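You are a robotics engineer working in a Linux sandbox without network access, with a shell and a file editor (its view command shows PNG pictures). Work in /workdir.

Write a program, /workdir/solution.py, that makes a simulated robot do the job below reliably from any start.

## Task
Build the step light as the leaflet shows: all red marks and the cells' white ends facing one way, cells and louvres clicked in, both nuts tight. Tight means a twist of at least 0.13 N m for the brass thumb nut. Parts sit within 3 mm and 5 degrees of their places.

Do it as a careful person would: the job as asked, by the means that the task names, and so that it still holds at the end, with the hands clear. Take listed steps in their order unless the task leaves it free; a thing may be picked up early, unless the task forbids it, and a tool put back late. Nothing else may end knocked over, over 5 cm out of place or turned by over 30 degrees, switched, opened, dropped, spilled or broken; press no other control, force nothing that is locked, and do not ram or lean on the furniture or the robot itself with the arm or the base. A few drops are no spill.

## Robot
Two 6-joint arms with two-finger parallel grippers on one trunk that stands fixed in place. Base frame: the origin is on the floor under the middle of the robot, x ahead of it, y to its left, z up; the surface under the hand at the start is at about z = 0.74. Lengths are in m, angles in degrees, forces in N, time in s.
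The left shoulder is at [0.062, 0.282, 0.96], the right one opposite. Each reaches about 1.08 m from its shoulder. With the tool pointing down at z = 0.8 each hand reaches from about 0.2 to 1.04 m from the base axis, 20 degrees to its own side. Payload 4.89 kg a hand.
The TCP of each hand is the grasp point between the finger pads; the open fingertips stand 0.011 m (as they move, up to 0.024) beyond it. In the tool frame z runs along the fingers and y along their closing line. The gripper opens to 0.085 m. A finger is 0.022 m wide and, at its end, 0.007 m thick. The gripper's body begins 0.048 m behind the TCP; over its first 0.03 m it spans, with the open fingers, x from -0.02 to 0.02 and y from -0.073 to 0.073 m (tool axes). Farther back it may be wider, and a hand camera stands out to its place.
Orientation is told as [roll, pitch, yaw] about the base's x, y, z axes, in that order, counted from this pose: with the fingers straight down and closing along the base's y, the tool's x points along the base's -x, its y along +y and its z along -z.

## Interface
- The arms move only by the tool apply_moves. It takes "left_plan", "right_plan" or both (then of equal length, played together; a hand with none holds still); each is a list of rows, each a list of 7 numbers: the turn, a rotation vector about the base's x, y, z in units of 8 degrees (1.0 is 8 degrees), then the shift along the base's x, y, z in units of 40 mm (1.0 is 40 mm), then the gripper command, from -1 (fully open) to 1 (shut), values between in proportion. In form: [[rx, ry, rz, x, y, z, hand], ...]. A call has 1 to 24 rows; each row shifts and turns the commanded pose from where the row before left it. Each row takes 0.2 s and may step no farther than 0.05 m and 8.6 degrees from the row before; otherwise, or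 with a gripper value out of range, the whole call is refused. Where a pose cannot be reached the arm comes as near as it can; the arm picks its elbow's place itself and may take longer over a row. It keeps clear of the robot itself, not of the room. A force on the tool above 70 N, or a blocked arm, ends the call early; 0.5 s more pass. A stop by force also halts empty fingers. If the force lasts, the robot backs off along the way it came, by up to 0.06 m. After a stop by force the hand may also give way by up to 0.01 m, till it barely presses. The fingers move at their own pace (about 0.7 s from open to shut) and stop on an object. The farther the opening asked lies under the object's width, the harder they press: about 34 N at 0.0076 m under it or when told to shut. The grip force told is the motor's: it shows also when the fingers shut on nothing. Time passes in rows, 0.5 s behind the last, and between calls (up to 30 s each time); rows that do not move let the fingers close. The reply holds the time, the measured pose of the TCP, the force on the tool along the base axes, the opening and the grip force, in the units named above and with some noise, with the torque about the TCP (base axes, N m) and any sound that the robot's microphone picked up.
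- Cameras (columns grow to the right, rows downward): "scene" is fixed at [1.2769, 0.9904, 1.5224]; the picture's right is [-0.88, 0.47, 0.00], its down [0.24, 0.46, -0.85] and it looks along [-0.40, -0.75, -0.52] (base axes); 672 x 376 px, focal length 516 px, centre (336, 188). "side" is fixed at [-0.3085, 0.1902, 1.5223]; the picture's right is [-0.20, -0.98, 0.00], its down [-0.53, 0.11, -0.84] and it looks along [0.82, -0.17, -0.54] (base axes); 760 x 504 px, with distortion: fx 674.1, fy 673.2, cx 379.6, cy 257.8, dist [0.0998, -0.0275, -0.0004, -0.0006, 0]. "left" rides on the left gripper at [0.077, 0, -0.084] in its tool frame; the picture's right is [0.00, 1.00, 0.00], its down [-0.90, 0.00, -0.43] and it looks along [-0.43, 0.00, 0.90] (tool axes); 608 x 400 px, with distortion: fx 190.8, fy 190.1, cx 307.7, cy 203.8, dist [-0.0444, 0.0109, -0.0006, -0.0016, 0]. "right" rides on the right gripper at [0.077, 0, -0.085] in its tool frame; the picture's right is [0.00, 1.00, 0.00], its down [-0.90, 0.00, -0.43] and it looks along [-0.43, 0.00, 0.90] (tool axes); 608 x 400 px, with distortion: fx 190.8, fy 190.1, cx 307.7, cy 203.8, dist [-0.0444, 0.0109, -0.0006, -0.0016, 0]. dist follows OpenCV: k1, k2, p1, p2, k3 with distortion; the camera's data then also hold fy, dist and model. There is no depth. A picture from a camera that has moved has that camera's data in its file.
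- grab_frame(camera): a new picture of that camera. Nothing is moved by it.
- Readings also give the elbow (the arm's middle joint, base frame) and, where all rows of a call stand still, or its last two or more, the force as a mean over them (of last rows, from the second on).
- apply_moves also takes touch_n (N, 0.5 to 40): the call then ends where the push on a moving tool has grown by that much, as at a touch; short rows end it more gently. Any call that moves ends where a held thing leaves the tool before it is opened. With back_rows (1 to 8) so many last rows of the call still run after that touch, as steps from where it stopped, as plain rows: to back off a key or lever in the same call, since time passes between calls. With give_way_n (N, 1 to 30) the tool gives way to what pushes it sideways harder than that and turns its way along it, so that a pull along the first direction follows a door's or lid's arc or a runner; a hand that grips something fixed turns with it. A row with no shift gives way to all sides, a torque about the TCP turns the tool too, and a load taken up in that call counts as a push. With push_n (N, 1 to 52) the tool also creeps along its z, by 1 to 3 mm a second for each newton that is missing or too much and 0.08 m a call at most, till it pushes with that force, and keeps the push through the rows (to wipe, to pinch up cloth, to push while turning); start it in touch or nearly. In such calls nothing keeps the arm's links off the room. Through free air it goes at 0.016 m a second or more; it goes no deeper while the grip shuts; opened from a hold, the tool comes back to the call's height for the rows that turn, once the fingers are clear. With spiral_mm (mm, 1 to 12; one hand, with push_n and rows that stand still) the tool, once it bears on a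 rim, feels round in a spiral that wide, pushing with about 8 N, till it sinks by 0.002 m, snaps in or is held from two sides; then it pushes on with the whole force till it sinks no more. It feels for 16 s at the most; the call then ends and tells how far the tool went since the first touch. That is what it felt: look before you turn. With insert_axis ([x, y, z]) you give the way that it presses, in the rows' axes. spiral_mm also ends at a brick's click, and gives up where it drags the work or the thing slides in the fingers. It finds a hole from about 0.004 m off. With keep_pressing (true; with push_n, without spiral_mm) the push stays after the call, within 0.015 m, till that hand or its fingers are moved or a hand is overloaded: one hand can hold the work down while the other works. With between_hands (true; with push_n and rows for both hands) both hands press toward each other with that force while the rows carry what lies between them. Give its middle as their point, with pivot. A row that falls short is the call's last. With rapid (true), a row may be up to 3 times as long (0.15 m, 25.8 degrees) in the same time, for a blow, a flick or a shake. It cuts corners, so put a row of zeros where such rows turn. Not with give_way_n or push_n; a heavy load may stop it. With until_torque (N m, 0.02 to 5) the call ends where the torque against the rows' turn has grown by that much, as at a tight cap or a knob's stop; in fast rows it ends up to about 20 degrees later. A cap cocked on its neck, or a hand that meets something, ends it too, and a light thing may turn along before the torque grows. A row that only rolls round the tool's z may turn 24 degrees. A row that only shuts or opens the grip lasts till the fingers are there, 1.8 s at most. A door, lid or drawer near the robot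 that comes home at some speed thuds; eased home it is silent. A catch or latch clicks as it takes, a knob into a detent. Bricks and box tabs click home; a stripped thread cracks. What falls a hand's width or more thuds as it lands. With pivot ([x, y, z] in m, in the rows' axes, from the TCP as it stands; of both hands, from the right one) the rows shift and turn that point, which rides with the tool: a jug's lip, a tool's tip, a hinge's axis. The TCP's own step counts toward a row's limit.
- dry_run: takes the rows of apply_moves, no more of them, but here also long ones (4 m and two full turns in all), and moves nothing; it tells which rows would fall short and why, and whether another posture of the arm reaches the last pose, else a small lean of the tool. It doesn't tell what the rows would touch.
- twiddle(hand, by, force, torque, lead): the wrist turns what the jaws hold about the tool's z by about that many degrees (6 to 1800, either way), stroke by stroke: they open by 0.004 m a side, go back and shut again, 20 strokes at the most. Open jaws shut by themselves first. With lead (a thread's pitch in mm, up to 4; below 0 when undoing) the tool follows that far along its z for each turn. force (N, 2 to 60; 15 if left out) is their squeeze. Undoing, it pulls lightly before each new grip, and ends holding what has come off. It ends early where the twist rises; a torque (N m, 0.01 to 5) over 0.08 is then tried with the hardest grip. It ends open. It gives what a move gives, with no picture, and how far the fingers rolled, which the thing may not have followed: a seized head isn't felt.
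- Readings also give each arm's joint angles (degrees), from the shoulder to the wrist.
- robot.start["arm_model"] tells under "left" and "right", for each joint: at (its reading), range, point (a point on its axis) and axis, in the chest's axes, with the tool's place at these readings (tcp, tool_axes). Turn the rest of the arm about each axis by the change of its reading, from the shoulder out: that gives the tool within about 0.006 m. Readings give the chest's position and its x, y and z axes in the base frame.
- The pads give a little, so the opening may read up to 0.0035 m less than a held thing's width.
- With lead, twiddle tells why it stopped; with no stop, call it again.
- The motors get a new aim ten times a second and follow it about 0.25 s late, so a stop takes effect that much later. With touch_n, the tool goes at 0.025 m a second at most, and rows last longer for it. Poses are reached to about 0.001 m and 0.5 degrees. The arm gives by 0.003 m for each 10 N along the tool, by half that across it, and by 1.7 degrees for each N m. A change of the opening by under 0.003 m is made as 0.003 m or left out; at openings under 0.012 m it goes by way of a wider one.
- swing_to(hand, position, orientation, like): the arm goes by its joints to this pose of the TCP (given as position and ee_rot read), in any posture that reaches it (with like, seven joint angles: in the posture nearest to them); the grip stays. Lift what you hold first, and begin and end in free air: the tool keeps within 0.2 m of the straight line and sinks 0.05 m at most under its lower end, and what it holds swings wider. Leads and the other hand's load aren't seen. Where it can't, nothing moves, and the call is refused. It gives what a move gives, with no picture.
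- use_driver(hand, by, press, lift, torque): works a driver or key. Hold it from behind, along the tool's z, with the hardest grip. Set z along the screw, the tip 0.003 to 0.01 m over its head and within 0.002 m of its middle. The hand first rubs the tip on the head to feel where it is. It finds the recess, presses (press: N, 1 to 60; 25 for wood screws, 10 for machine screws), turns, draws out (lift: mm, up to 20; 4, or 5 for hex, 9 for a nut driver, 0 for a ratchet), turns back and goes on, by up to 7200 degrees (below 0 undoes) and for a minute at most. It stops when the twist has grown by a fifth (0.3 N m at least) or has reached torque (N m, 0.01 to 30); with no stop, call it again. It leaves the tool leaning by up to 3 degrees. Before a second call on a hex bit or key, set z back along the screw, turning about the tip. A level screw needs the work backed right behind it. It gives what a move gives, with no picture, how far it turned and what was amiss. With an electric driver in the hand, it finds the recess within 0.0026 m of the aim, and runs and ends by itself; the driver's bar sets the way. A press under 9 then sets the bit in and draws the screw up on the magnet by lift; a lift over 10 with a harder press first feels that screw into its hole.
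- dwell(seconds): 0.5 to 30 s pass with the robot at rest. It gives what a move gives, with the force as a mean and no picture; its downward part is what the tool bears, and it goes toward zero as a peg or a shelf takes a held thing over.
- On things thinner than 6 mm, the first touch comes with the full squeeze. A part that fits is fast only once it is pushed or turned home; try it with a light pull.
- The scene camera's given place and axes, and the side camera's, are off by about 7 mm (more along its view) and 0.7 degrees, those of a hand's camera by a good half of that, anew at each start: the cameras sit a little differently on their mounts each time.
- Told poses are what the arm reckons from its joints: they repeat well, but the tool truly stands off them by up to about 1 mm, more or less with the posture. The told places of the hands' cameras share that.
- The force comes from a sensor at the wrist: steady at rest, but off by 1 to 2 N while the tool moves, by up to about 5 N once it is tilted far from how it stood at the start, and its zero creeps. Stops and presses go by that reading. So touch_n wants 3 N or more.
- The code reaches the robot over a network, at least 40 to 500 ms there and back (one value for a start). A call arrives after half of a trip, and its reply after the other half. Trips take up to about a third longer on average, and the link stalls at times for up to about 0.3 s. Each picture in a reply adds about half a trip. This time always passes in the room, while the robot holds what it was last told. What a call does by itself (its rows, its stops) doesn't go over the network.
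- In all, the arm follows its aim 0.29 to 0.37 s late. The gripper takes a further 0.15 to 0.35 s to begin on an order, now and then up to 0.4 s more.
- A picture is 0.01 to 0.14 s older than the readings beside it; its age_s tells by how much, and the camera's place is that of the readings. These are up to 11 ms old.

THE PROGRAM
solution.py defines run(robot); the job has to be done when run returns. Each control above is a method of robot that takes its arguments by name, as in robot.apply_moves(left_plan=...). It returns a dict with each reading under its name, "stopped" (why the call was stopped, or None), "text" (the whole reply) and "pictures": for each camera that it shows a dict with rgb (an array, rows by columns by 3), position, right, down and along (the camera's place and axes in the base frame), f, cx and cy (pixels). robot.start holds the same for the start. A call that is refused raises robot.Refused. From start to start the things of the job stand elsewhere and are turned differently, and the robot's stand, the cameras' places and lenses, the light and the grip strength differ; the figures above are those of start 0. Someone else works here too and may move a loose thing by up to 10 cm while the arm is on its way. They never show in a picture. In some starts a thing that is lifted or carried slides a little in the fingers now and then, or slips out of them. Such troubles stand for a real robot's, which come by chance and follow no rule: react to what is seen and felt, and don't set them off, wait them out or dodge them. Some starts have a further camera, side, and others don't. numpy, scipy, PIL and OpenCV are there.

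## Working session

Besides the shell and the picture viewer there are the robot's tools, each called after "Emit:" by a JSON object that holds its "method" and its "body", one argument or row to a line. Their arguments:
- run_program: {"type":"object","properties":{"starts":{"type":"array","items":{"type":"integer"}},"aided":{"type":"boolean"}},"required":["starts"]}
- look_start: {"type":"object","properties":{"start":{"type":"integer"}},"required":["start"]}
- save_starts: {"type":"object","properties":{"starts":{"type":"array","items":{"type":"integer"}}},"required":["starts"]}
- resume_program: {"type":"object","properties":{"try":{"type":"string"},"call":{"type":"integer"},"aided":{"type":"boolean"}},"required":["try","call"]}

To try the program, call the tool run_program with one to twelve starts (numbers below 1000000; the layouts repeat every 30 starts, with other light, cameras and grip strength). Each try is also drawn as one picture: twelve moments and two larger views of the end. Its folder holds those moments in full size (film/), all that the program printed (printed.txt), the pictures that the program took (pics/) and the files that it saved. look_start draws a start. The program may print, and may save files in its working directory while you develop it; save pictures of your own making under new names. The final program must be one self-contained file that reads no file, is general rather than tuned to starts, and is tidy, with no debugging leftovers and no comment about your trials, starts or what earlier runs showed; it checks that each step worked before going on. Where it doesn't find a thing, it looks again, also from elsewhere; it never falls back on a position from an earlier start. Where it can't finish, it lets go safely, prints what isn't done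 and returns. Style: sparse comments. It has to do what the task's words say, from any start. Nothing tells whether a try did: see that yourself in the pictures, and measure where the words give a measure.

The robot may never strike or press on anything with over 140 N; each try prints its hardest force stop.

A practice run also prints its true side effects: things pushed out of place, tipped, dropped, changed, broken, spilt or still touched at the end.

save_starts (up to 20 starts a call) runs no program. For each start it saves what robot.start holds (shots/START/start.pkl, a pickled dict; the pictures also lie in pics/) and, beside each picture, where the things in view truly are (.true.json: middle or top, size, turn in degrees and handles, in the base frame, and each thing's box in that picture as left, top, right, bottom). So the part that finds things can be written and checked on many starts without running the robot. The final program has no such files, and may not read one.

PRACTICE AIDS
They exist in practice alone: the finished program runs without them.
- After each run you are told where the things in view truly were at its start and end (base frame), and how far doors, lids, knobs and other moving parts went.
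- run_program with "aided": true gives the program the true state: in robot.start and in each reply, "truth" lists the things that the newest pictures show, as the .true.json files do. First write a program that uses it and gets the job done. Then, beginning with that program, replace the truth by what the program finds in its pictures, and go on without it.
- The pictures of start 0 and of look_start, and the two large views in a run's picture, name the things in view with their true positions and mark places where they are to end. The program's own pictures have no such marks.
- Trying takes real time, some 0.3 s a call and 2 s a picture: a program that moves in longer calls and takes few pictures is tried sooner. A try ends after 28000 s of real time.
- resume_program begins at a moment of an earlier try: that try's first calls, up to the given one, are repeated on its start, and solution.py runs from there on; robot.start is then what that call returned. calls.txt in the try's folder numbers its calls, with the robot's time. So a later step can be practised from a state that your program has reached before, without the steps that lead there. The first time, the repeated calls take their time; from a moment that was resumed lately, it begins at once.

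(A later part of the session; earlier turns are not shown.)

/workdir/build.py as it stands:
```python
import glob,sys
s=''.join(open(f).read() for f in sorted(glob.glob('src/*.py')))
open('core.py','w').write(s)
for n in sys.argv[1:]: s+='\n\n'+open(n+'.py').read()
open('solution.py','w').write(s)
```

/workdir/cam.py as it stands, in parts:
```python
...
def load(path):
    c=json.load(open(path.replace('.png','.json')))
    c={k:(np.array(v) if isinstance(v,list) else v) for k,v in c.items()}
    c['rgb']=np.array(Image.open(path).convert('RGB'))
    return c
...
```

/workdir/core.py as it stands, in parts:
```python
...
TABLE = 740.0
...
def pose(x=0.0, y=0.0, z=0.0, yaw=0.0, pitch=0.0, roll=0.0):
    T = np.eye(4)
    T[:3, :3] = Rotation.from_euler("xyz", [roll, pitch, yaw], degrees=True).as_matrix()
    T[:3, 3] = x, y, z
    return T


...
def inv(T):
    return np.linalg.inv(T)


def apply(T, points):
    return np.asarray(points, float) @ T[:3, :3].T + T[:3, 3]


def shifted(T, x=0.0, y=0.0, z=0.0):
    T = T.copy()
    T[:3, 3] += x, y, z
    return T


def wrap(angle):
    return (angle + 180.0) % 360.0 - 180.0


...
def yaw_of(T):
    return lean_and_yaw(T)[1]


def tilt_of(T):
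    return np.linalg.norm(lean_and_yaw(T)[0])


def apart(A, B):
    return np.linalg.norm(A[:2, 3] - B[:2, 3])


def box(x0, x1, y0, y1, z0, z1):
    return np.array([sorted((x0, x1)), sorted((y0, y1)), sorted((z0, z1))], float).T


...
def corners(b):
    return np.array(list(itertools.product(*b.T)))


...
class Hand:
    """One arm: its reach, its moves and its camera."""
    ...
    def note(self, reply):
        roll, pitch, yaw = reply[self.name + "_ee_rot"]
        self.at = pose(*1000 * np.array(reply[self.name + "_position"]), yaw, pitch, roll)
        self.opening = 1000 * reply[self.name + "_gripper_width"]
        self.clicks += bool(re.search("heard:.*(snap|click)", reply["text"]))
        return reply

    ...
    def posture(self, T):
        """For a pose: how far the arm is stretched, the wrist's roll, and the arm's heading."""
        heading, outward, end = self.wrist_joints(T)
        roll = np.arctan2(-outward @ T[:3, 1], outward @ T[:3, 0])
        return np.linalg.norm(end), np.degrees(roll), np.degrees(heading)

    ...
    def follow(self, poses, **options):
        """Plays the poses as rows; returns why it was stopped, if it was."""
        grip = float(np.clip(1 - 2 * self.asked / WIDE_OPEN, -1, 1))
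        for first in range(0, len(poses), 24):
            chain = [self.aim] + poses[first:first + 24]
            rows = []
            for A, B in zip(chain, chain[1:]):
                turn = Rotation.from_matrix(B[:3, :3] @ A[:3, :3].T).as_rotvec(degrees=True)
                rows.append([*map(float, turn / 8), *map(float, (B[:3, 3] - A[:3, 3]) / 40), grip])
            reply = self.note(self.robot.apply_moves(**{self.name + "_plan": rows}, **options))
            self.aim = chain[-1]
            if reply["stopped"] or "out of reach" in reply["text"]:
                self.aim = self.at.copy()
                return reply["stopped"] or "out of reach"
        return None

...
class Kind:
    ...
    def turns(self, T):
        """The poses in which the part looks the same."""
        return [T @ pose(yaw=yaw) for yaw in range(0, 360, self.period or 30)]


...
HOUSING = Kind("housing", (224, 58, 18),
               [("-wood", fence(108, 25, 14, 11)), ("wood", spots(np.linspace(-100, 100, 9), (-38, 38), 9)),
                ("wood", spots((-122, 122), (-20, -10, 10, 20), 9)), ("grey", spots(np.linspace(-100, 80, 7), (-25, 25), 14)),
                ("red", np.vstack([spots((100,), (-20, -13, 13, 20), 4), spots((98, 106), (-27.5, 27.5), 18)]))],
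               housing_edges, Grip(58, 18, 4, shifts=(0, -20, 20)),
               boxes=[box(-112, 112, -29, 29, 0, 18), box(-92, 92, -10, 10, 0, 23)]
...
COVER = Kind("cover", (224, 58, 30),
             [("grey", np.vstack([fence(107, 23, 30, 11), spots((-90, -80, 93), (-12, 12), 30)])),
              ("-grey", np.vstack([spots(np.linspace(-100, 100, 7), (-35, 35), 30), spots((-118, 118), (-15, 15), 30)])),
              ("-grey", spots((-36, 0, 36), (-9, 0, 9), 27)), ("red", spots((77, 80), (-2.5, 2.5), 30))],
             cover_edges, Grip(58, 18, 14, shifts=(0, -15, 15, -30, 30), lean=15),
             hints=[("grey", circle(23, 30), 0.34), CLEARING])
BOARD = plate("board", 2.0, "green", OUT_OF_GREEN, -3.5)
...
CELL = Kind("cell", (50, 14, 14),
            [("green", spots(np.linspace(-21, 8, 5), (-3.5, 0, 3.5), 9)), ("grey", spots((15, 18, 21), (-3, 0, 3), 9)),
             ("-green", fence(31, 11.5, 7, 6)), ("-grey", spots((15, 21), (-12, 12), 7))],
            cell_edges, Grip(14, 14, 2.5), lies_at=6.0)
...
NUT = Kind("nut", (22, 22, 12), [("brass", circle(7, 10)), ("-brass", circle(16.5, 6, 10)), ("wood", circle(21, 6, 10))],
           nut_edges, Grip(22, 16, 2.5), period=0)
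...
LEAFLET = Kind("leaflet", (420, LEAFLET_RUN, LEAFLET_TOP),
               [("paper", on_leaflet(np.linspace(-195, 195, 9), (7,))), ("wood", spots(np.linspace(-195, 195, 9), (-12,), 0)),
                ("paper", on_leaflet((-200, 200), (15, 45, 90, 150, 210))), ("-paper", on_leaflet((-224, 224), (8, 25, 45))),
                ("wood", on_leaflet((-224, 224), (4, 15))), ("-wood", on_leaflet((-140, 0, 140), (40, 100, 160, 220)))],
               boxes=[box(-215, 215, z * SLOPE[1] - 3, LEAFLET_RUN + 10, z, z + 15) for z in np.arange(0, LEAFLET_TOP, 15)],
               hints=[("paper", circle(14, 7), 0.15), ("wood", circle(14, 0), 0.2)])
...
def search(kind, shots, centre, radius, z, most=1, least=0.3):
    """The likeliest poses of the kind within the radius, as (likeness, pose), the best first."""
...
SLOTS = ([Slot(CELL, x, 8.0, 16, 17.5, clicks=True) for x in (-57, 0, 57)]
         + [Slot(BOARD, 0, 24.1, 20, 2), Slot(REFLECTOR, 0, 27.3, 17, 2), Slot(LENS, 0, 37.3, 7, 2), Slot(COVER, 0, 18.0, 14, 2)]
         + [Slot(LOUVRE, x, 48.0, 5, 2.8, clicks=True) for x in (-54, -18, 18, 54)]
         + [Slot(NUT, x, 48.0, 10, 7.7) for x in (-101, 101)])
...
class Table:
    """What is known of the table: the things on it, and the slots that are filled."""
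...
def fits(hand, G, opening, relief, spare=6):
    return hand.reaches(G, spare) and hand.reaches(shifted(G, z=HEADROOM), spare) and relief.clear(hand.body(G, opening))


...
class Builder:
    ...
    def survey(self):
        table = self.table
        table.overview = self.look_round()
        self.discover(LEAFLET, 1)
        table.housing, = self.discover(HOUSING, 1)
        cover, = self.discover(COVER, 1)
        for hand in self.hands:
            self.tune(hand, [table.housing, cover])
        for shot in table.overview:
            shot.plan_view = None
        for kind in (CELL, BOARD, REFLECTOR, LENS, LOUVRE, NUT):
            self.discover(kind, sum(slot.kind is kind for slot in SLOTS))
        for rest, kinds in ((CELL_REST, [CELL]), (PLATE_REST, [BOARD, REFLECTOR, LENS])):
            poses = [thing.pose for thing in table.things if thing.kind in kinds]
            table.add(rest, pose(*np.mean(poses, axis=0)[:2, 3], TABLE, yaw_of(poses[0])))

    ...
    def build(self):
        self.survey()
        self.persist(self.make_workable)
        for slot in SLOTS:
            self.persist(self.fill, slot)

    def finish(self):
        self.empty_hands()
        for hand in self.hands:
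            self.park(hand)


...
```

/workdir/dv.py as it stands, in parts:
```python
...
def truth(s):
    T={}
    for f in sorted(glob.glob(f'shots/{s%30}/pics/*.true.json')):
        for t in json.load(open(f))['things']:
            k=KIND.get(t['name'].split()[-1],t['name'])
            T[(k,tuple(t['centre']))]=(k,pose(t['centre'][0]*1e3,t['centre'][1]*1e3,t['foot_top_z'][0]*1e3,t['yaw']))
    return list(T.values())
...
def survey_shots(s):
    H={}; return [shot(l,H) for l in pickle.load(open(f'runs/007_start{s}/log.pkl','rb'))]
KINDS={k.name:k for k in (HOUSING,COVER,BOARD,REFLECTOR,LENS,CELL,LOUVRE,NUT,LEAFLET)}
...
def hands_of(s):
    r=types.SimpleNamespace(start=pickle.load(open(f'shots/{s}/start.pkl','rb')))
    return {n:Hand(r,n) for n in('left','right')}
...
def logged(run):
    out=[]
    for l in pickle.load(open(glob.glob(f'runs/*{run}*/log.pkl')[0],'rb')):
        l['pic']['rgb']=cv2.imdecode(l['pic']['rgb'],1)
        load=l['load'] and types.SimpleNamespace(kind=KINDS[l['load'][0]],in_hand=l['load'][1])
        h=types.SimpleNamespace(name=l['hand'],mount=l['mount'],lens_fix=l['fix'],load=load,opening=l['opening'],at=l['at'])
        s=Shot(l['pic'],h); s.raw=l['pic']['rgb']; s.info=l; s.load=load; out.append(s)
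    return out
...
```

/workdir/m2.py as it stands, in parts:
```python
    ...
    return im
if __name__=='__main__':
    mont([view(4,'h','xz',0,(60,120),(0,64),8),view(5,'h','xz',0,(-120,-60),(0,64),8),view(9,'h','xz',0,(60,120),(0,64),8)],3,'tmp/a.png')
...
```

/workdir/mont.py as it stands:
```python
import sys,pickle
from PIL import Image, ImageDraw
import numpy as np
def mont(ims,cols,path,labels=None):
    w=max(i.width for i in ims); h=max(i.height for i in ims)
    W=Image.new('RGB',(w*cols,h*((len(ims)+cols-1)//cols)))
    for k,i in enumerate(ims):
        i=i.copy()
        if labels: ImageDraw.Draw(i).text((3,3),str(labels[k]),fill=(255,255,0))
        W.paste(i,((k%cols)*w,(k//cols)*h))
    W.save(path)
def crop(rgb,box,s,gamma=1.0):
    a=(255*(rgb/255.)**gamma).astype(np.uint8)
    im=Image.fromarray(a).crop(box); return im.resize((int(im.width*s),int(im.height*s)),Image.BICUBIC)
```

Emit:
{"method": "run_program", "body": {
  "starts": [13,14,15,16,17,18,19,20,21,22,23,24]
}}

```text
start 13: the program ran to its end; ended at 81 s after 42 calls; force stops 0; side effects: none; picture: runs/015_start13/film.png
truly, at the start (base frame, m): step light housing middle [0.734, 0.251, 0.769], turned 4.0 degrees; green lamp board middle [0.952, 0.37, 0.751], turned -128.0 degrees; white reflector middle [1.009, 0.326, 0.755], turned -128.0 degrees; blue lens middle [1.066, 0.282, 0.753], turned -128.0 degrees; step light cover middle [0.824, 0.131, 0.757], turned -132.0 degrees; green cell middle [0.618, 0.09, 0.753], turned -140.0 degrees; green cell middle [0.645, 0.058, 0.753], turned -140.0 degrees; green cell middle [0.672, 0.025, 0.753], turned -140.0 degrees; brass thumb nut middle [0.632, -0.041, 0.746], turned -126.0 degrees; brass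 thumb nut middle [0.577, 0.142, 0.746], turned -30.0 degrees; black louvre middle [0.927, 0.112, 0.745], turned -27.0 degrees; black louvre middle [0.934, 0.025, 0.745], turned -59.0 degrees; black louvre middle [0.558, -0.112, 0.745], turned -85.0 degrees; black louvre middle [0.807, -0.195, 0.745], turned -39.0 degrees; cell rest middle [0.645, 0.058, 0.746], turned -140.0 degrees
truly, at the end (base frame, m): step light housing middle [0.734, 0.251, 0.769], turned 4.0 degrees; green lamp board middle [0.952, 0.37, 0.751], turned -128.0 degrees; white reflector middle [1.009, 0.326, 0.755], turned -128.0 degrees; blue lens middle [1.066, 0.282, 0.753], turned -128.0 degrees; step light cover middle [0.824, 0.131, 0.757], turned -132.0 degrees; green cell middle [0.618, 0.09, 0.753], turned -140.0 degrees; green cell middle [0.645, 0.058, 0.753], turned -140.0 degrees; green cell middle [0.672, 0.025, 0.753], turned -140.0 degrees; brass thumb nut middle [0.632, -0.041, 0.746], turned -126.0 degrees; brass thumb nut middle [0.577, 0.142, 0.746], turned -30.0 degrees; black louvre middle [0.927, 0.112, 0.745], turned -27.0 degrees; black louvre middle [0.934, 0.025, 0.745], turned -59.0 degrees; black louvre middle [0.558, -0.112, 0.745], turned -85.0 degrees; black louvre middle [0.807, -0.195, 0.745], turned -39.0 degrees; cell rest middle [0.645, 0.058, 0.746], turned -140.0 degrees; parts rest middle [1.009, 0.326, 0.745], turned -128.0 degrees

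start 14: the program ran to its end; ended at 79 s after 42 calls; force stops 0; side effects: none; picture: runs/015_start14/film.png
truly, at the start (base frame, m): step light housing middle [0.761, 0.191, 0.769], turned -37.0 degrees; green lamp board middle [0.948, 0.3, 0.751], turned -120.0 degrees; white reflector middle [1.01, 0.263, 0.755], turned -120.0 degrees; blue lens middle [1.072, 0.227, 0.753], turned -120.0 degrees; step light cover middle [0.873, 0.042, 0.757], turned -128.0 degrees; green cell middle [0.645, 0.012, 0.753], turned -129.0 degrees; green cell middle [0.678, -0.015, 0.753], turned -129.0 degrees; green cell middle [0.711, -0.041, 0.753], turned -129.0 degrees; brass thumb nut middle [0.524, -0.107, 0.746], turned -120.0 degrees; brass thumb nut middle [0.706, -0.11, 0.746], turned 69.0 degrees; black louvre middle [0.766, -0.141, 0.745], turned 97.0 degrees; black louvre middle [0.668, 0.129, 0.745], turned 121.0 degrees; black louvre middle [0.713, -0.224, 0.745], turned 24.0 degrees; black louvre middle [0.59, -0.058, 0.745], turned 137.0 degrees; cell rest middle [0.677, -0.014, 0.746], turned -129.0 degrees; parts rest middle [1.01, 0.263, 0.745], turned -120.0 degrees
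truly, at the end (base frame, m): step light housing middle [0.761, 0.191, 0.769], turned -37.0 degrees; green lamp board middle [0.948, 0.3, 0.751], turned -120.0 degrees; white reflector middle [1.01, 0.263, 0.755], turned -120.0 degrees; blue lens middle [1.072, 0.227, 0.753], turned -120.0 degrees; step light cover middle [0.873, 0.042, 0.757], turned -128.0 degrees; green cell middle [0.645, 0.012, 0.753], turned -129.0 degrees; green cell middle [0.678, -0.015, 0.753], turned -129.0 degrees; green cell middle [0.711, -0.041, 0.753], turned -129.0 degrees; brass thumb nut middle [0.524, -0.107, 0.746], turned -120.0 degrees; brass thumb nut middle [0.706, -0.11, 0.746], turned 69.0 degrees; black louvre middle [0.766, -0.141, 0.745], turned 97.0 degrees; black louvre middle [0.668, 0.129, 0.745], turned 121.0 degrees; black louvre middle [0.713, -0.224, 0.745], turned 24.0 degrees; black louvre middle [0.59, -0.058, 0.745], turned 137.0 degrees; cell rest middle [0.677, -0.014, 0.746], turned -129.0 degrees; parts rest middle [1.01, 0.263, 0.745], turned -120.0 degrees

start 15: the program ran to its end; ended at 82 s after 41 calls; force stops 0; side effects: none; picture: runs/015_start15/film.png
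truly, at the start (base frame, m): step light housing middle [0.7, 0.116, 0.769], turned 61.0 degrees; green lamp board middle [0.926, 0.149, 0.751], turned -121.0 degrees; white reflector middle [0.988, 0.111, 0.755], turned -121.0 degrees; blue lens middle [1.049, 0.074, 0.753], turned -121.0 degrees; step light cover middle [0.845, -0.051, 0.757], turned -37.0 degrees; green cell middle [0.683, -0.142, 0.753], turned -134.0 degrees; green cell middle [0.713, -0.171, 0.753], turned -134.0 degrees; green cell middle [0.743, -0.201, 0.753], turned -134.0 degrees; brass thumb nut middle [0.635, -0.119, 0.746], turned -64.0 degrees; brass thumb nut middle [0.665, -0.249, 0.746], turned 45.0 degrees; black louvre middle [0.704, -0.306, 0.745], turned -118.0 degrees; black louvre middle [0.626, -0.214, 0.745], turned 133.0 degrees; black louvre middle [0.835, -0.159, 0.745], turned 57.0 degrees; black louvre middle [0.563, -0.018, 0.745], turned 19.0 degrees; cell rest middle [0.712, -0.171, 0.746], turned -134.0 degrees
truly, at the end (base frame, m): step light housing middle [0.7, 0.116, 0.769], turned 61.0 degrees; green lamp board middle [0.926, 0.149, 0.751], turned -121.0 degrees; white reflector middle [0.988, 0.111, 0.755], turned -121.0 degrees; blue lens middle [1.049, 0.074, 0.753], turned -121.0 degrees; step light cover middle [0.845, -0.051, 0.757], turned -37.0 degrees; green cell middle [0.683, -0.142, 0.753], turned -134.0 degrees; green cell middle [0.713, -0.171, 0.753], turned -134.0 degrees; green cell middle [0.743, -0.201, 0.753], turned -134.0 degrees; brass thumb nut middle [0.635, -0.119, 0.746], turned -64.0 degrees; brass thumb nut middle [0.665, -0.249, 0.746], turned 45.0 degrees; black louvre middle [0.704, -0.306, 0.745], turned -118.0 degrees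; black louvre middle [0.626, -0.214, 0.745], turned 133.0 degrees; black louvre middle [0.835, -0.159, 0.745], turned 57.0 degrees; black louvre middle [0.563, -0.018, 0.745], turned 19.0 degrees; parts rest middle [0.988, 0.111, 0.745], turned -121.0 degrees; cell rest middle [0.712, -0.171, 0.746], turned -134.0 degrees

start 16: the program ran to its end; ended at 69 s after 39 calls; force stops 0; side effects: none; picture: runs/015_start16/film.png
truly, at the start (base frame, m): step light housing middle [0.714, 0.152, 0.769], turned -51.0 degrees; green lamp board middle [0.875, 0.292, 0.751], turned -106.0 degrees; white reflector middle [0.944, 0.272, 0.755], turned -106.0 degrees; blue lens middle [1.013, 0.251, 0.753], turned -106.0 degrees; step light cover middle [0.839, -0.001, 0.757], turned 49.0 degrees; green cell middle [0.599, -0.004, 0.753], turned -131.0 degrees; green cell middle [0.631, -0.031, 0.753], turned -131.0 degrees; green cell middle [0.663, -0.059, 0.753], turned -131.0 degrees; brass thumb nut middle [0.696, 0.018, 0.746], turned -7.0 degrees; brass thumb nut middle [0.624, -0.179, 0.746], turned 115.0 degrees; black louvre middle [0.928, -0.039, 0.745], turned -2.0 degrees; black louvre middle [0.744, -0.123, 0.745], turned -151.0 degrees; black louvre middle [0.627, -0.317, 0.745], turned -177.0 degrees; black louvre middle [0.683, -0.227, 0.745], turned 77.0 degrees; cell rest middle [0.63, -0.031, 0.746], turned -131.0 degrees
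truly, at the end (base frame, m): step light housing middle [0.714, 0.152, 0.769], turned -51.0 degrees; green lamp board middle [0.875, 0.292, 0.751], turned -106.0 degrees; white reflector middle [0.944, 0.272, 0.755], turned -106.0 degrees; blue lens middle [1.013, 0.251, 0.753], turned -106.0 degrees; step light cover middle [0.839, -0.001, 0.757], turned 49.0 degrees; green cell middle [0.599, -0.004, 0.753], turned -131.0 degrees; green cell middle [0.631, -0.031, 0.753], turned -131.0 degrees; green cell middle [0.663, -0.059, 0.753], turned -131.0 degrees; brass thumb nut middle [0.696, 0.018, 0.746], turned -7.0 degrees; brass thumb nut middle [0.624, -0.179, 0.746], turned 115.0 degrees; black louvre middle [0.928, -0.039, 0.745], turned -2.0 degrees; black louvre middle [0.744, -0.123, 0.745], turned -151.0 degrees; black louvre middle [0.627, -0.317, 0.745], turned -177.0 degrees; black louvre middle [0.683, -0.227, 0.745], turned 77.0 degrees; parts rest middle [0.944, 0.272, 0.745], turned -106.0 degrees; cell rest middle [0.63, -0.031, 0.746], turned -131.0 degrees

start 17: the program ran to its end; ended at 88 s after 42 calls; force stops 0; side effects: none; picture: runs/015_start17/film.png
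truly, at the start (base frame, m): step light housing middle [0.648, 0.128, 0.769], turned -86.0 degrees; green lamp board middle [0.855, 0.341, 0.751], turned -156.0 degrees; white reflector middle [0.884, 0.275, 0.755], turned -156.0 degrees; blue lens middle [0.913, 0.209, 0.753], turned -156.0 degrees; step light cover middle [0.861, -0.018, 0.757], turned -66.0 degrees; green cell middle [0.639, -0.123, 0.753], turned -134.0 degrees; green cell middle [0.67, -0.152, 0.753], turned -134.0 degrees; green cell middle [0.7, -0.181, 0.753], turned -134.0 degrees; brass thumb nut middle [0.675, -0.319, 0.746], turned 48.0 degrees; brass thumb nut middle [0.468, -0.164, 0.746], turned -107.0 degrees; black louvre middle [0.586, -0.02, 0.745], turned -38.0 degrees; black louvre middle [0.723, -0.051, 0.745], turned 66.0 degrees; black louvre middle [0.548, -0.123, 0.745], turned -155.0 degrees; black louvre middle [0.529, 0.0, 0.745], turned 158.0 degrees; cell rest middle [0.669, -0.151, 0.746], turned -134.0 degrees; parts rest middle [0.884, 0.275, 0.745], turned -156.0 degrees
truly, at the end (base frame, m): step light housing middle [0.648, 0.128, 0.769], turned -86.0 degrees; green lamp board middle [0.855, 0.341, 0.751], turned -156.0 degrees; white reflector middle [0.884, 0.275, 0.755], turned -156.0 degrees; blue lens middle [0.913, 0.209, 0.753], turned -156.0 degrees; step light cover middle [0.861, -0.018, 0.757], turned -66.0 degrees; green cell middle [0.639, -0.123, 0.753], turned -134.0 degrees; green cell middle [0.67, -0.152, 0.753], turned -134.0 degrees; green cell middle [0.7, -0.181, 0.753], turned -134.0 degrees; brass thumb nut middle [0.675, -0.319, 0.746], turned 48.0 degrees; brass thumb nut middle [0.468, -0.164, 0.746], turned -107.0 degrees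; black louvre middle [0.586, -0.02, 0.745], turned -38.0 degrees; black louvre middle [0.723, -0.051, 0.745], turned 66.0 degrees; black louvre middle [0.548, -0.123, 0.745], turned -155.0 degrees; black louvre middle [0.529, 0.0, 0.745], turned 158.0 degrees; parts rest middle [0.884, 0.275, 0.745], turned -156.0 degrees; cell rest middle [0.669, -0.151, 0.746], turned -134.0 degrees

start 18: the program ran to its end; ended at 85 s after 41 calls; force stops 0; side effects: none; picture: runs/015_start18/film.png
truly, at the start (base frame, m): step light housing middle [0.698, 0.086, 0.769], turned -126.0 degrees; green lamp board middle [0.862, 0.28, 0.751], turned -125.0 degrees; white reflector middle [0.921, 0.239, 0.755], turned -125.0 degrees; blue lens middle [0.98, 0.198, 0.753], turned -125.0 degrees; step light cover middle [0.896, -0.082, 0.757], turned 58.0 degrees; green cell middle [0.561, -0.018, 0.753], turned -129.0 degrees; green cell middle [0.593, -0.044, 0.753], turned -129.0 degrees; green cell middle [0.626, -0.071, 0.753], turned -129.0 degrees; brass thumb nut middle [0.74, -0.111, 0.746], turned -57.0 degrees; brass thumb nut middle [0.482, -0.078, 0.746], turned 141.0 degrees; black louvre middle [0.752, -0.014, 0.745], turned -115.0 degrees; black louvre middle [0.669, -0.133, 0.745], turned -96.0 degrees; black louvre middle [0.647, -0.248, 0.745], turned 115.0 degrees; black louvre middle [0.537, -0.185, 0.745], turned 114.0 degrees; cell rest middle [0.593, -0.044, 0.746], turned -129.0 degrees
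truly, at the end (base frame, m): step light housing middle [0.698, 0.086, 0.769], turned -126.0 degrees; green lamp board middle [0.862, 0.28, 0.751], turned -125.0 degrees; white reflector middle [0.921, 0.239, 0.755], turned -125.0 degrees; blue lens middle [0.98, 0.198, 0.753], turned -125.0 degrees; step light cover middle [0.896, -0.082, 0.757], turned 58.0 degrees; green cell middle [0.561, -0.018, 0.753], turned -129.0 degrees; green cell middle [0.593, -0.044, 0.753], turned -129.0 degrees; green cell middle [0.626, -0.071, 0.753], turned -129.0 degrees; brass thumb nut middle [0.74, -0.111, 0.746], turned -57.0 degrees; brass thumb nut middle [0.482, -0.078, 0.746], turned 141.0 degrees; black louvre middle [0.752, -0.014, 0.745], turned -115.0 degrees; black louvre middle [0.669, -0.133, 0.745], turned -96.0 degrees; black louvre middle [0.647, -0.248, 0.745], turned 115.0 degrees; black louvre middle [0.537, -0.185, 0.745], turned 114.0 degrees; cell rest middle [0.593, -0.044, 0.746], turned -129.0 degrees; parts rest middle [0.921, 0.239, 0.745], turned -125.0 degrees

start 19: the program ran to its end; ended at 81 s after 41 calls; force stops 0; side effects: none; picture: runs/015_start19/film.png
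truly, at the start (base frame, m): step light housing middle [0.748, 0.035, 0.769], turned 52.0 degrees; green lamp board middle [0.849, 0.314, 0.751], turned -112.0 degrees; white reflector middle [0.916, 0.287, 0.755], turned -112.0 degrees; blue lens middle [0.983, 0.261, 0.753], turned -112.0 degrees; step light cover middle [0.857, -0.013, 0.757], turned -145.0 degrees; green cell middle [0.625, -0.088, 0.753], turned -142.0 degrees; green cell middle [0.651, -0.121, 0.753], turned -142.0 degrees; green cell middle [0.677, -0.154, 0.753], turned -142.0 degrees; brass thumb nut middle [0.725, 0.152, 0.746], turned 119.0 degrees; brass thumb nut middle [0.738, -0.168, 0.746], turned -141.0 degrees; black louvre middle [0.544, -0.227, 0.745], turned -46.0 degrees; black louvre middle [0.743, -0.262, 0.745], turned -139.0 degrees; black louvre middle [0.847, -0.178, 0.745], turned 120.0 degrees; black louvre middle [0.773, -0.339, 0.745], turned 35.0 degrees; parts rest middle [0.916, 0.287, 0.745], turned -112.0 degrees; cell rest middle [0.65, -0.12, 0.746], turned -142.0 degrees
truly, at the end (base frame, m): step light housing middle [0.748, 0.035, 0.769], turned 52.0 degrees; green lamp board middle [0.849, 0.314, 0.751], turned -112.0 degrees; white reflector middle [0.916, 0.287, 0.755], turned -112.0 degrees; blue lens middle [0.983, 0.261, 0.753], turned -112.0 degrees; step light cover middle [0.857, -0.013, 0.757], turned -145.0 degrees; green cell middle [0.625, -0.088, 0.753], turned -142.0 degrees; green cell middle [0.651, -0.121, 0.753], turned -142.0 degrees; green cell middle [0.677, -0.154, 0.753], turned -142.0 degrees; brass thumb nut middle [0.725, 0.152, 0.746], turned 119.0 degrees; brass thumb nut middle [0.738, -0.168, 0.746], turned -141.0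 degrees; black louvre middle [0.544, -0.227, 0.745], turned -46.0 degrees; black louvre middle [0.743, -0.262, 0.745], turned -139.0 degrees; black louvre middle [0.847, -0.178, 0.745], turned 120.0 degrees; black louvre middle [0.773, -0.339, 0.745], turned 35.0 degrees; cell rest middle [0.65, -0.12, 0.746], turned -142.0 degrees; step light leaflet middle [1.051, -0.186, 0.873], turned -131.0 degrees

start 20: the program ran to its end; ended at 89 s after 41 calls; force stops 0; side effects: none; picture: runs/015_start20/film.png
truly, at the start (base frame, m): step light housing middle [0.712, 0.03, 0.769], turned -44.0 degrees; green lamp board middle [0.889, 0.292, 0.751], turned -113.0 degrees; white reflector middle [0.955, 0.264, 0.755], turned -113.0 degrees; blue lens middle [1.021, 0.236, 0.753], turned -113.0 degrees; step light cover middle [0.974, -0.059, 0.757], turned -129.0 degrees; green cell middle [0.621, -0.006, 0.753], turned -134.0 degrees; green cell middle [0.652, -0.035, 0.753], turned -134.0 degrees; green cell middle [0.682, -0.065, 0.753], turned -134.0 degrees; brass thumb nut middle [0.839, -0.287, 0.746], turned 144.0 degrees; brass thumb nut middle [0.786, -0.301, 0.746], turned -139.0 degrees; black louvre middle [0.697, -0.18, 0.745], turned -172.0 degrees; black louvre middle [0.782, 0.079, 0.745], turned 136.0 degrees; black louvre middle [0.613, -0.19, 0.745], turned -87.0 degrees; black louvre middle [0.502, -0.053, 0.745], turned -18.0 degrees; cell rest middle [0.651, -0.035, 0.746], turned -134.0 degrees
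truly, at the end (base frame, m): step light housing middle [0.712, 0.03, 0.769], turned -44.0 degrees; green lamp board middle [0.889, 0.292, 0.751], turned -113.0 degrees; white reflector middle [0.955, 0.264, 0.755], turned -113.0 degrees; blue lens middle [1.021, 0.236, 0.753], turned -113.0 degrees; step light cover middle [0.974, -0.059, 0.757], turned -129.0 degrees; green cell middle [0.621, -0.006, 0.753], turned -134.0 degrees; green cell middle [0.652, -0.035, 0.753], turned -134.0 degrees; green cell middle [0.682, -0.065, 0.753], turned -134.0 degrees; brass thumb nut middle [0.839, -0.287, 0.746], turned 144.0 degrees; brass thumb nut middle [0.786, -0.301, 0.746], turned -139.0 degrees; black louvre middle [0.697, -0.18, 0.745], turned -172.0 degrees; black louvre middle [0.782, 0.079, 0.745], turned 136.0 degrees; black louvre middle [0.613, -0.19, 0.745], turned -87.0 degrees; black louvre middle [0.502, -0.053, 0.745], turned -18.0 degrees; cell rest middle [0.651, -0.035, 0.746], turned -134.0 degrees; parts rest middle [0.955, 0.264, 0.745], turned -113.0 degrees

start 21: the program ran to its end; ended at 73 s after 39 calls; force stops 0; side effects: none; picture: runs/015_start21/film.png
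truly, at the start (base frame, m): step light housing middle [0.692, 0.273, 0.769], turned -54.0 degrees; green lamp board middle [0.886, 0.453, 0.751], turned -170.0 degrees; white reflector middle [0.899, 0.382, 0.755], turned -170.0 degrees; blue lens middle [0.911, 0.311, 0.753], turned -170.0 degrees; step light cover middle [1.013, 0.145, 0.757], turned -142.0 degrees; green cell middle [0.627, -0.031, 0.753], turned -112.0 degrees; green cell middle [0.666, -0.047, 0.753], turned -112.0 degrees; green cell middle [0.705, -0.062, 0.753], turned -112.0 degrees; brass thumb nut middle [0.476, 0.082, 0.746], turned 8.0 degrees; brass thumb nut middle [0.549, 0.053, 0.746], turned 68.0 degrees; black louvre middle [0.787, 0.109, 0.745], turned -22.0 degrees; black louvre middle [0.496, 0.006, 0.745], turned -41.0 degrees; black louvre middle [0.598, 0.228, 0.745], turned -126.0 degrees; black louvre middle [0.664, 0.109, 0.745], turned -164.0 degrees; cell rest middle [0.665, -0.046, 0.746], turned -112.0 degrees; step light leaflet middle [0.943, -0.187, 0.873], turned -132.0 degrees
truly, at the end (base frame, m): step light housing middle [0.692, 0.273, 0.769], turned -54.0 degrees; green lamp board middle [0.886, 0.453, 0.751], turned -170.0 degrees; white reflector middle [0.899, 0.382, 0.755], turned -170.0 degrees; blue lens middle [0.911, 0.311, 0.753], turned -170.0 degrees; step light cover middle [1.013, 0.145, 0.757], turned -142.0 degrees; green cell middle [0.627, -0.031, 0.753], turned -112.0 degrees; green cell middle [0.666, -0.047, 0.753], turned -112.0 degrees; green cell middle [0.705, -0.062, 0.753], turned -112.0 degrees; brass thumb nut middle [0.476, 0.082, 0.746], turned 8.0 degrees; brass thumb nut middle [0.549, 0.053, 0.746], turned 68.0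 degrees; black louvre middle [0.787, 0.109, 0.745], turned -22.0 degrees; black louvre middle [0.496, 0.006, 0.745], turned -41.0 degrees; black louvre middle [0.598, 0.228, 0.745], turned -126.0 degrees; black louvre middle [0.664, 0.109, 0.745], turned -164.0 degrees; parts rest middle [0.899, 0.382, 0.745], turned -170.0 degrees; cell rest middle [0.665, -0.046, 0.746], turned -112.0 degrees

start 22: the program ran to its end; ended at 75 s after 38 calls; force stops 0; side effects: none; picture: runs/015_start22/film.png
truly, at the start (base frame, m): step light housing middle [0.527, 0.037, 0.769], turned 73.0 degrees; green lamp board middle [0.946, 0.296, 0.751], turned -145.0 degrees; white reflector middle [0.988, 0.237, 0.755], turned -145.0 degrees; blue lens middle [1.029, 0.178, 0.753], turned -145.0 degrees; step light cover middle [0.768, 0.058, 0.757], turned -132.0 degrees; green cell middle [0.601, -0.099, 0.753], turned -117.0 degrees; green cell middle [0.638, -0.118, 0.753], turned -117.0 degrees; green cell middle [0.675, -0.137, 0.753], turned -117.0 degrees; brass thumb nut middle [0.496, -0.162, 0.746], turned -177.0 degrees; brass thumb nut middle [0.835, 0.01, 0.746], turned -111.0 degrees; black louvre middle [0.634, -0.257, 0.745], turned 140.0 degrees; black louvre middle [0.814, -0.071, 0.745], turned 161.0 degrees; black louvre middle [0.524, -0.216, 0.745], turned 108.0 degrees; black louvre middle [0.802, -0.159, 0.745], turned -126.0 degrees; step light leaflet middle [0.967, -0.3, 0.873], turned -140.0 degrees; cell rest middle [0.637, -0.117, 0.746], turned -117.0 degrees
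truly, at the end (base frame, m): step light housing middle [0.527, 0.037, 0.769], turned 73.0 degrees; green lamp board middle [0.946, 0.296, 0.751], turned -145.0 degrees; white reflector middle [0.988, 0.237, 0.755], turned -145.0 degrees; blue lens middle [1.029, 0.178, 0.753], turned -145.0 degrees; step light cover middle [0.768, 0.058, 0.757], turned -132.0 degrees; green cell middle [0.601, -0.099, 0.753], turned -117.0 degrees; green cell middle [0.638, -0.118, 0.753], turned -117.0 degrees; green cell middle [0.675, -0.137, 0.753], turned -117.0 degrees; brass thumb nut middle [0.496, -0.162, 0.746], turned -177.0 degrees; brass thumb nut middle [0.835, 0.01, 0.746], turned -111.0 degrees; black louvre middle [0.634, -0.257, 0.745], turned 140.0 degrees; black louvre middle [0.814, -0.071, 0.745], turned 161.0 degrees; black louvre middle [0.524, -0.216, 0.745], turned 108.0 degrees; black louvre middle [0.802, -0.159, 0.745], turned -126.0 degrees; cell rest middle [0.637, -0.117, 0.746], turned -117.0 degrees

start 23: the program ran to its end; ended at 76 s after 41 calls; force stops 0; side effects: none; picture: runs/015_start23/film.png
truly, at the start (base frame, m): step light housing middle [0.746, 0.044, 0.769], turned -139.0 degrees; green lamp board middle [0.915, 0.331, 0.751], turned -141.0 degrees; white reflector middle [0.96, 0.275, 0.755], turned -141.0 degrees; blue lens middle [1.005, 0.219, 0.753], turned -141.0 degrees; step light cover middle [0.868, -0.057, 0.757], turned -109.0 degrees; green cell middle [0.708, -0.131, 0.753], turned -149.0 degrees; green cell middle [0.73, -0.167, 0.753], turned -149.0 degrees; green cell middle [0.751, -0.203, 0.753], turned -149.0 degrees; brass thumb nut middle [0.587, -0.135, 0.746], turned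 122.0 degrees; brass thumb nut middle [0.653, 0.049, 0.746], turned 38.0 degrees; black louvre middle [0.503, -0.105, 0.745], turned -81.0 degrees; black louvre middle [0.579, -0.298, 0.745], turned 68.0 degrees; black louvre middle [0.691, -0.269, 0.745], turned -50.0 degrees; black louvre middle [0.61, -0.063, 0.745], turned -105.0 degrees; cell rest middle [0.729, -0.166, 0.746], turned -149.0 degrees; parts rest middle [0.96, 0.275, 0.745], turned -141.0 degrees
truly, at the end (base frame, m): step light housing middle [0.746, 0.044, 0.769], turned -139.0 degrees; green lamp board middle [0.915, 0.331, 0.751], turned -141.0 degrees; white reflector middle [0.96, 0.275, 0.755], turned -141.0 degrees; blue lens middle [1.005, 0.219, 0.753], turned -141.0 degrees; step light cover middle [0.868, -0.057, 0.757], turned -109.0 degrees; green cell middle [0.708, -0.131, 0.753], turned -149.0 degrees; green cell middle [0.73, -0.167, 0.753], turned -149.0 degrees; green cell middle [0.751, -0.203, 0.753], turned -149.0 degrees; brass thumb nut middle [0.587, -0.135, 0.746], turned 122.0 degrees; brass thumb nut middle [0.653, 0.049, 0.746], turned 38.0 degrees; black louvre middle [0.503, -0.105, 0.745], turned -81.0 degrees; black louvre middle [0.579, -0.298, 0.745], turned 68.0 degrees; black louvre middle [0.691, -0.269, 0.745], turned -50.0 degrees; black louvre middle [0.61, -0.063, 0.745], turned -105.0 degrees; cell rest middle [0.729, -0.166, 0.746], turned -149.0 degrees; parts rest middle [0.96, 0.275, 0.745], turned -141.0 degrees

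start 24: the program ran to its end; ended at 75 s after 41 calls; force stops 0; side effects: none; picture: runs/015_start24/film.png
truly, at the start (base frame, m): step light housing middle [0.534, 0.121, 0.769], turned 39.0 degrees; green lamp board middle [0.863, 0.32, 0.751], turned -110.0 degrees; white reflector middle [0.93, 0.295, 0.755], turned -110.0 degrees; blue lens middle [0.998, 0.27, 0.753], turned -110.0 degrees; step light cover middle [0.828, -0.001, 0.757], turned -144.0 degrees; green cell middle [0.624, -0.091, 0.753], turned -152.0 degrees; green cell middle [0.644, -0.128, 0.753], turned -152.0 degrees; green cell middle [0.664, -0.166, 0.753], turned -152.0 degrees; brass thumb nut middle [0.876, -0.1, 0.746], turned 122.0 degrees; brass thumb nut middle [0.487, -0.048, 0.746], turned 102.0 degrees; black louvre middle [0.678, -0.273, 0.745], turned -175.0 degrees; black louvre middle [1.005, 0.047, 0.745], turned -76.0 degrees; black louvre middle [0.789, -0.186, 0.745], turned -91.0 degrees; black louvre middle [0.698, 0.076, 0.745], turned -51.0 degrees; cell rest middle [0.644, -0.128, 0.746], turned -152.0 degrees; parts rest middle [0.93, 0.295, 0.745], turned -110.0 degrees
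truly, at the end (base frame, m): step light housing middle [0.534, 0.121, 0.769], turned 39.0 degrees; green lamp board middle [0.863, 0.32, 0.751], turned -110.0 degrees; white reflector middle [0.93, 0.295, 0.755], turned -110.0 degrees; blue lens middle [0.998, 0.27, 0.753], turned -110.0 degrees; step light cover middle [0.828, -0.001, 0.757], turned -144.0 degrees; green cell middle [0.624, -0.091, 0.753], turned -152.0 degrees; green cell middle [0.644, -0.128, 0.753], turned -152.0 degrees; green cell middle [0.664, -0.166, 0.753], turned -152.0 degrees; brass thumb nut middle [0.876, -0.1, 0.746], turned 122.0 degrees; brass thumb nut middle [0.487, -0.048, 0.746], turned 102.0 degrees; black louvre middle [0.678, -0.273, 0.745], turned -175.0 degrees; black louvre middle [1.005, 0.047, 0.745], turned -76.0 degrees; black louvre middle [0.789, -0.186, 0.745], turned -91.0 degrees; black louvre middle [0.698, 0.076, 0.745], turned -51.0 degrees; cell rest middle [0.644, -0.128, 0.746], turned -152.0 degrees; parts rest middle [0.93, 0.295, 0.745], turned -110.0 degrees
```

```bash
cd /workdir && cat > t7.py <<'E'
from dv import *
import sys,os
for d in sorted(glob.glob(f'runs/{sys.argv[1]}_start*')):
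    s=int(d.split('start')[1]); TR=truth(s)
    tr=open(d+'/trace.txt').read()
    if not os.path.exists(d+'/things.pkl'): print(s,'FAIL',tr[-400:]); continue
    out={}
    for k,T in pickle.load(open(d+'/things.pkl','rb')):
        k2={'plate rest':'parts rest'}.get(k,k)
        c=[(apart(T,U),U) for n,U in TR if n==k2]
        if not c: continue
        e,U=min(c,key=lambda a:a[0]); p=KINDS[k].period if k in KINDS else 180
        a=abs(wrap((yaw_of(T)-yaw_of(U))*360/max(p,1)))*p/360
        out[k]=np.maximum(out.get(k,0),[e,a])
    print(s,' '.join(f'{k[:4]} {v[0]:.1f}/{v[1]:.0f}' for k,v in out.items()),[l.split()[2] for l in tr.split('\n') if 'tuned' in l],tr.count('frame'))
E
python3 t7.py 015; grep tuned runs/015_start2[01]/trace.txt | cut -c1-200
```

```text
13 hous 0.9/0 cove 5.4/0 cell 1.7/3 boar 2.0/0 refl 5.1/0 lens 0.8/0 louv 1.5/1 nut 1.3/0 cell 1.7/1 ['True', 'True'] 18
14 hous 0.5/1 cove 3.2/0 cell 1.4/1 boar 0.9/1 refl 3.4/0 lens 1.3/0 louv 2.3/1 nut 0.5/0 cell 1.3/1 plat 1.1/1 ['True', 'True'] 18
15 hous 0.4/0 cove 4.6/0 cell 0.5/4 boar 1.5/1 refl 3.4/0 lens 1.3/1 louv 2.8/2 nut 1.1/0 cell 1.2/0 ['True', 'True'] 18
16 hous 0.5/0 cove 4.0/0 cell 0.8/4 boar 1.3/1 refl 2.2/0 lens 1.7/1 louv 1.4/3 nut 0.4/0 cell 0.9/1 ['True', 'True'] 17
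17 hous 0.3/0 cove 0.2/0 cell 1.8/3 boar 1.7/0 refl 4.1/0 lens 1.2/0 louv 1.2/3 nut 1.2/0 cell 0.9/0 plat 0.6/0 ['True', 'True'] 18
18 hous 0.8/1 cove 1.5/0 cell 1.4/2 boar 0.3/0 refl 3.0/1 lens 0.5/0 louv 1.3/2 nut 0.4/0 cell 1.4/2 ['True', 'True'] 18
19 hous 0.6/0 cove 3.4/0 cell 1.2/2 boar 1.0/1 refl 1.0/0 lens 2.0/0 louv 2.1/1 nut 1.3/0 cell 1.5/0 plat 0.9/1 ['True', 'True'] 18
20 hous 0.3/0 cove 2.4/1 cell 1.3/3 boar 1.5/0 refl 4.4/0 lens 1.4/0 louv 1.2/1 nut 1.3/0 cell 1.6/3 ['True', 'True'] 18
21 leaf 98.4/0 hous 0.7/0 cove 7.9/1 cell 0.7/1 boar 0.3/0 refl 3.3/0 lens 0.8/0 louv 1.6/3 nut 1.5/0 cell 1.7/1 ['True', 'True'] 17
22 leaf 88.7/1 hous 0.3/0 cove 1.9/1 cell 2.7/1 boar 3.8/0 refl 4.9/0 lens 1.9/0 louv 3.0/2 nut 0.7/0 cell 2.4/1 ['True', 'True'] 17
23 hous 0.9/1 cove 2.5/0 cell 2.4/2 boar 2.9/1 refl 3.2/0 lens 2.6/0 louv 2.1/1 nut 0.8/0 cell 1.5/1 plat 1.2/1 ['True', 'True'] 18
24 hous 0.3/0 cove 2.1/0 cell 1.1/4 boar 2.6/0 refl 1.6/1 lens 1.9/1 louv 0.9/1 nut 0.7/0 cell 0.6/4 plat 1.2/0 ['True', 'True'] 18
runs/015_start20/trace.txt:[27]  tuned True [ 2.37  1.81  1.66 -0.22 -0.07 -0.04] housing[711.51  30.02 740.   -43.74   0.     0.  ] cover[ 971.63  -59.35  740.   -128.37    0.      0.  ]
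runs/015_start20/trace.txt:[41]  tuned True [ 1.3   3.68  1.42  0.58 -0.39  0.12] housing[711.92  29.67 740.   -43.89  -0.    -0.  ] cover[ 971.63  -59.35  740.   -128.37    0.      0.  ]
runs/015_start21/trace.txt:[27]  tuned True [-5.09  4.98  7.57 -0.01 -0.16 -0.53] housing[691.79 272.64 740.   -53.91   0.     0.  ] cover[1006.99  150.13  740.   -142.74    0.      0.  ]
runs/015_start21/trace.txt:[39]  tuned True [ 1.19  2.78  2.7  -0.07  0.46 -0.24] housing[691.37 272.65 740.   -54.13   0.     0.  ] cover[1006.99  150.13  740.   -142.74    0.      0.  ]
```

```bash
cd /workdir && python3 - <<'E'
p='src/80_job.py'; s=open(p).read()
s=s.replace('''        for shot in table.overview:
            shot.plan_view = None
        for kind in (CELL, BOARD,''','''        table.things.remove(cover)
        for shot in table.overview:
            shot.plan_view = None
        for kind in (COVER, CELL, BOARD,''')
open(p,'w').write(s)
E
python3 build.py
cat > mock.py <<'E'
"""Kinematic mock with perfect perception: exercises planner and job logic."""
import sys,types,time,pickle,glob,traceback
import dv,core
from core import *
from dv import truth,KINDS,brief
real=dict(search=core.search,Fit=core.Fit,shows=core.shows,sight=core.Table.sightings)
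def overview(s):
    if 1<=s<=12: return dv.survey_shots(s)
    g=glob.glob(f'runs/*_start{s}/fits.pkl')
    return dv.logged(g[0].split('/')[1])[:6] if g else None
class Mock:
    class Refused(Exception): pass
    def __init__(m,s):
        m.start=pickle.load(open(f'shots/{s}/start.pkl','rb'))
        m.things=[types.SimpleNamespace(kind=KINDS[k],pose=shifted(T,z=1 if k=='cell' else 0),done=False) for k,T in truth(s) if k in KINDS and k!='leaflet']
        m.H={n:Hand(m,n) for n in('left','right')}; m.at={n:h.aim.copy() for n,h in m.H.items()}; m.w={n:85.3 for n in m.H}; m.held={n:None for n in m.H}
        m.calls=m.rows=m.pics=0; m.time=0
    def reply(m,stopped=None,text=''):
        r=dict(stopped=stopped,text=text)
        for n,T in m.at.items():
            r[n+'_position']=T[:3,3]/1000; r[n+'_ee_rot']=Rotation.from_matrix(T[:3,:3]).as_euler('xyz',degrees=True); r[n+'_gripper_width']=m.w[n]/1000
        return r
    def support(m,t,P):
        B=[x for x in m.things if x.kind is HOUSING][0]
        for sl in SLOTS:
            if sl.kind is t.kind and apart(B.pose@sl.pose,P)<1.2: return TABLE+sl.pose[2,3]+(5.5 if t.kind is NUT else 0),sl
        return TABLE,None
    def apply_moves(m,left_plan=None,right_plan=None,touch_n=None):
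        n='left' if left_plan else 'right'; rows=left_plan or right_plan; m.calls+=1; m.time+=1; text=''
        assert len(rows)<=24
        for r in rows:
            r=np.array(r); m.time+=max(.2,np.linalg.norm(r[3:6])*40/25 if touch_n else 0)
            assert np.linalg.norm(r[:3])*8<=8.6 and np.linalg.norm(r[3:6])*40<=50,r
            T=m.at[n].copy(); T[:3,:3]=Rotation.from_rotvec(r[:3]*8,degrees=True).as_matrix()@T[:3,:3]; T[:3,3]+=r[3:6]*40
            st,roll,_=m.H[n].posture(T)
            if st>816.5 or abs(roll)>175: print('   UNREACHABLE',st,roll); return m.reply(None,'out of reach')
            ask=85.3*(1-r[6])/2
            if m.held[n] and ask>m.w[n]+1: m.held[n]=None
            if not m.held[n]:
                tip=apply(T,[0,0,-22])
                for t in m.things:
                    q=apply(inv(t.pose),tip)
                    if ask<t.kind.grip.width<m.w[n]-3 and abs(q[0])<45 and abs(q[1])<4 and -6<q[2]<t.kind.size[2]+6 and not t.done: m.held[n]=(t,inv(T)@t.pose)
                m.w[n]=m.held[n][0].kind.grip.width if m.held[n] else ask
            if m.held[n]:
                t,rel=m.held[n]; P=T@rel; z,sl=m.support(t,P)
                if P[2,3]<z-.01 and touch_n:
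                    T[2,3]+=z-P[2,3]; m.at[n]=T; t.pose=T@rel
                    if sl and sl.kind is not NUT: t.done=True
                    return m.reply('touch','heard: snap' if sl and sl.clicks else '')
                t.pose=P
            elif ask<1:
                tip=apply(T,corners(box(-11,11,-7,7,-24,-24))); low=tip[tip[:,2]<tip[:,2].min()+1.5].mean(0); low[2]=tip[:,2].min()
                for t in m.things:
                    q=apply(inv(t.pose),low)
                    if (abs(q[:2])<t.kind.size[:2]/2+3).all() and q[2]<t.kind.size[2]:
                        if touch_n: T[2,3]+=t.kind.size[2]-q[2]; m.at[n]=T; return m.reply('touch')
                        t.pose=shifted(t.pose,*(T-m.at[n])[:2,3])
            m.at[n]=T
        return m.reply()
    def twiddle(m,hand,**k):
        m.held[hand][0].done=True; m.held[hand]=None; m.w[hand]=32; m.time+=150
        return m.reply('x','fingers rolled: 2000.0 rose to the torque')
def test(s,verbose=False):
    ov=overview(s)
    if ov is None: return
    m=Mock(s); core.search=real['search']
    leaf=core.search(LEAFLET,ov,(800,0),750,TABLE)[0][1]
    def near(kind,c,r): return sorted([t for t in m.things if t.kind is kind and np.hypot(*(t.pose[:2,3]-c))<r],key=lambda t:np.hypot(*(t.pose[:2,3]-c)))
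    core.search=lambda kind,shots,c,r,z,most=1,least=0:[(1,leaf)] if kind is LEAFLET else [(1,t.pose.copy()) for t in near(kind,c,r)][:most]
    core.Table.sightings=lambda self,kind,shots,z,centre=None,radius=0:[(1,t.pose.copy()) for t in m.things if t.kind is kind]
    class F:
        def __init__(f,kind,guess,*a,**k):
            t=near(kind,guess[:2,3],8); f.support=1.0 if t else 0
            f.pose=min(kind.turns(t[0].pose),key=lambda U:abs(wrap(yaw_of(U)-yaw_of(guess)))) if t else guess
            if t and kind is NUT: f.pose=guess.copy(); f.pose[:3,3]=t[0].pose[:3,3]
    core.Fit=F; core.shows=lambda *a:1
    def cal(hand,*a): hand.calibrated=True; return True
    core.calibrate=cal
    def look(h): m.pics+=1; m.time+=.5; return types.SimpleNamespace(tool=h.at.copy())
    core.Hand.look=look
    b=Builder(m); ev=[]
    lr=b.look_round
    b.look_round=lambda *a:(lr(*a),list(ov))[1]
    for name in('relay','slide','pick'):
        def w(thing,x,f=getattr(b,name),name=name):
            T=thing.pose.copy()
            if name=='pick':
                ev.append(f'{x.hand.name[0].upper()}{thing.kind.name[:3]}'+(f'^{tilt_of(x.hold):.0f}' if tilt_of(x.hold)>1 else '')+(f'/{x.hold[0,3]-x.hold[0,2]*22:.0f}' if abs(x.hold[0,3]-x.hold[0,2]*22)>8 else '')); return f(thing,x)
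            r=f(thing,x); ev.append(f'[{name} {thing.kind.name} {apart(T,thing.pose):.0f} {r}]'); return r
        setattr(b,name,w)
    t=time.time()
    try: b.build(); b.finish(); ok='ok'
    except Trouble as e: ok='FAIL '+str(e)
    print(s,ok,f'{m.calls}c {m.pics}p {m.time:.0f}s cpu{time.time()-t:.0f}',''.join(h.name[0] for h in b.hands if h.calibrated),' '.join(ev))
if __name__=='__main__':
    for s in map(int,sys.argv[1:]): test(s)
E
sed -i "s#glob.glob(f'runs/\*{run}\*/log.pkl')\[0\]#(glob.glob(f'runs/{run}/log.pkl')+glob.glob(f'runs/*{run}*/log.pkl'))[0]#" dv.py
python3 mock.py 1 2 3 2>&1 | tail -30
```

```text
1 ok 209c 84p 884s cpu1 lr Rcel Lcel Lcel Lboa Lref Llen Lcov Llou Llou Llou Rlou [relay louvre 45 True] Llou Lnut Lnut
2 ok 208c 85p 894s cpu1 lr Lcel Lcel Lcel Lboa^10 Lref^20 [slide lens 40 True] Llen^20/20 Lcov Llou Llou Llou Llou Lnut Rnut
3 ok 214c 87p 903s cpu2 lr Rcel Rcel Rcel Lboa Lref^5 [slide lens 40 True] Llen^20 Lcov Llou Llou Rlou Rlou^5 [relay louvre 43 True] Rlou Rnut Rnut
```

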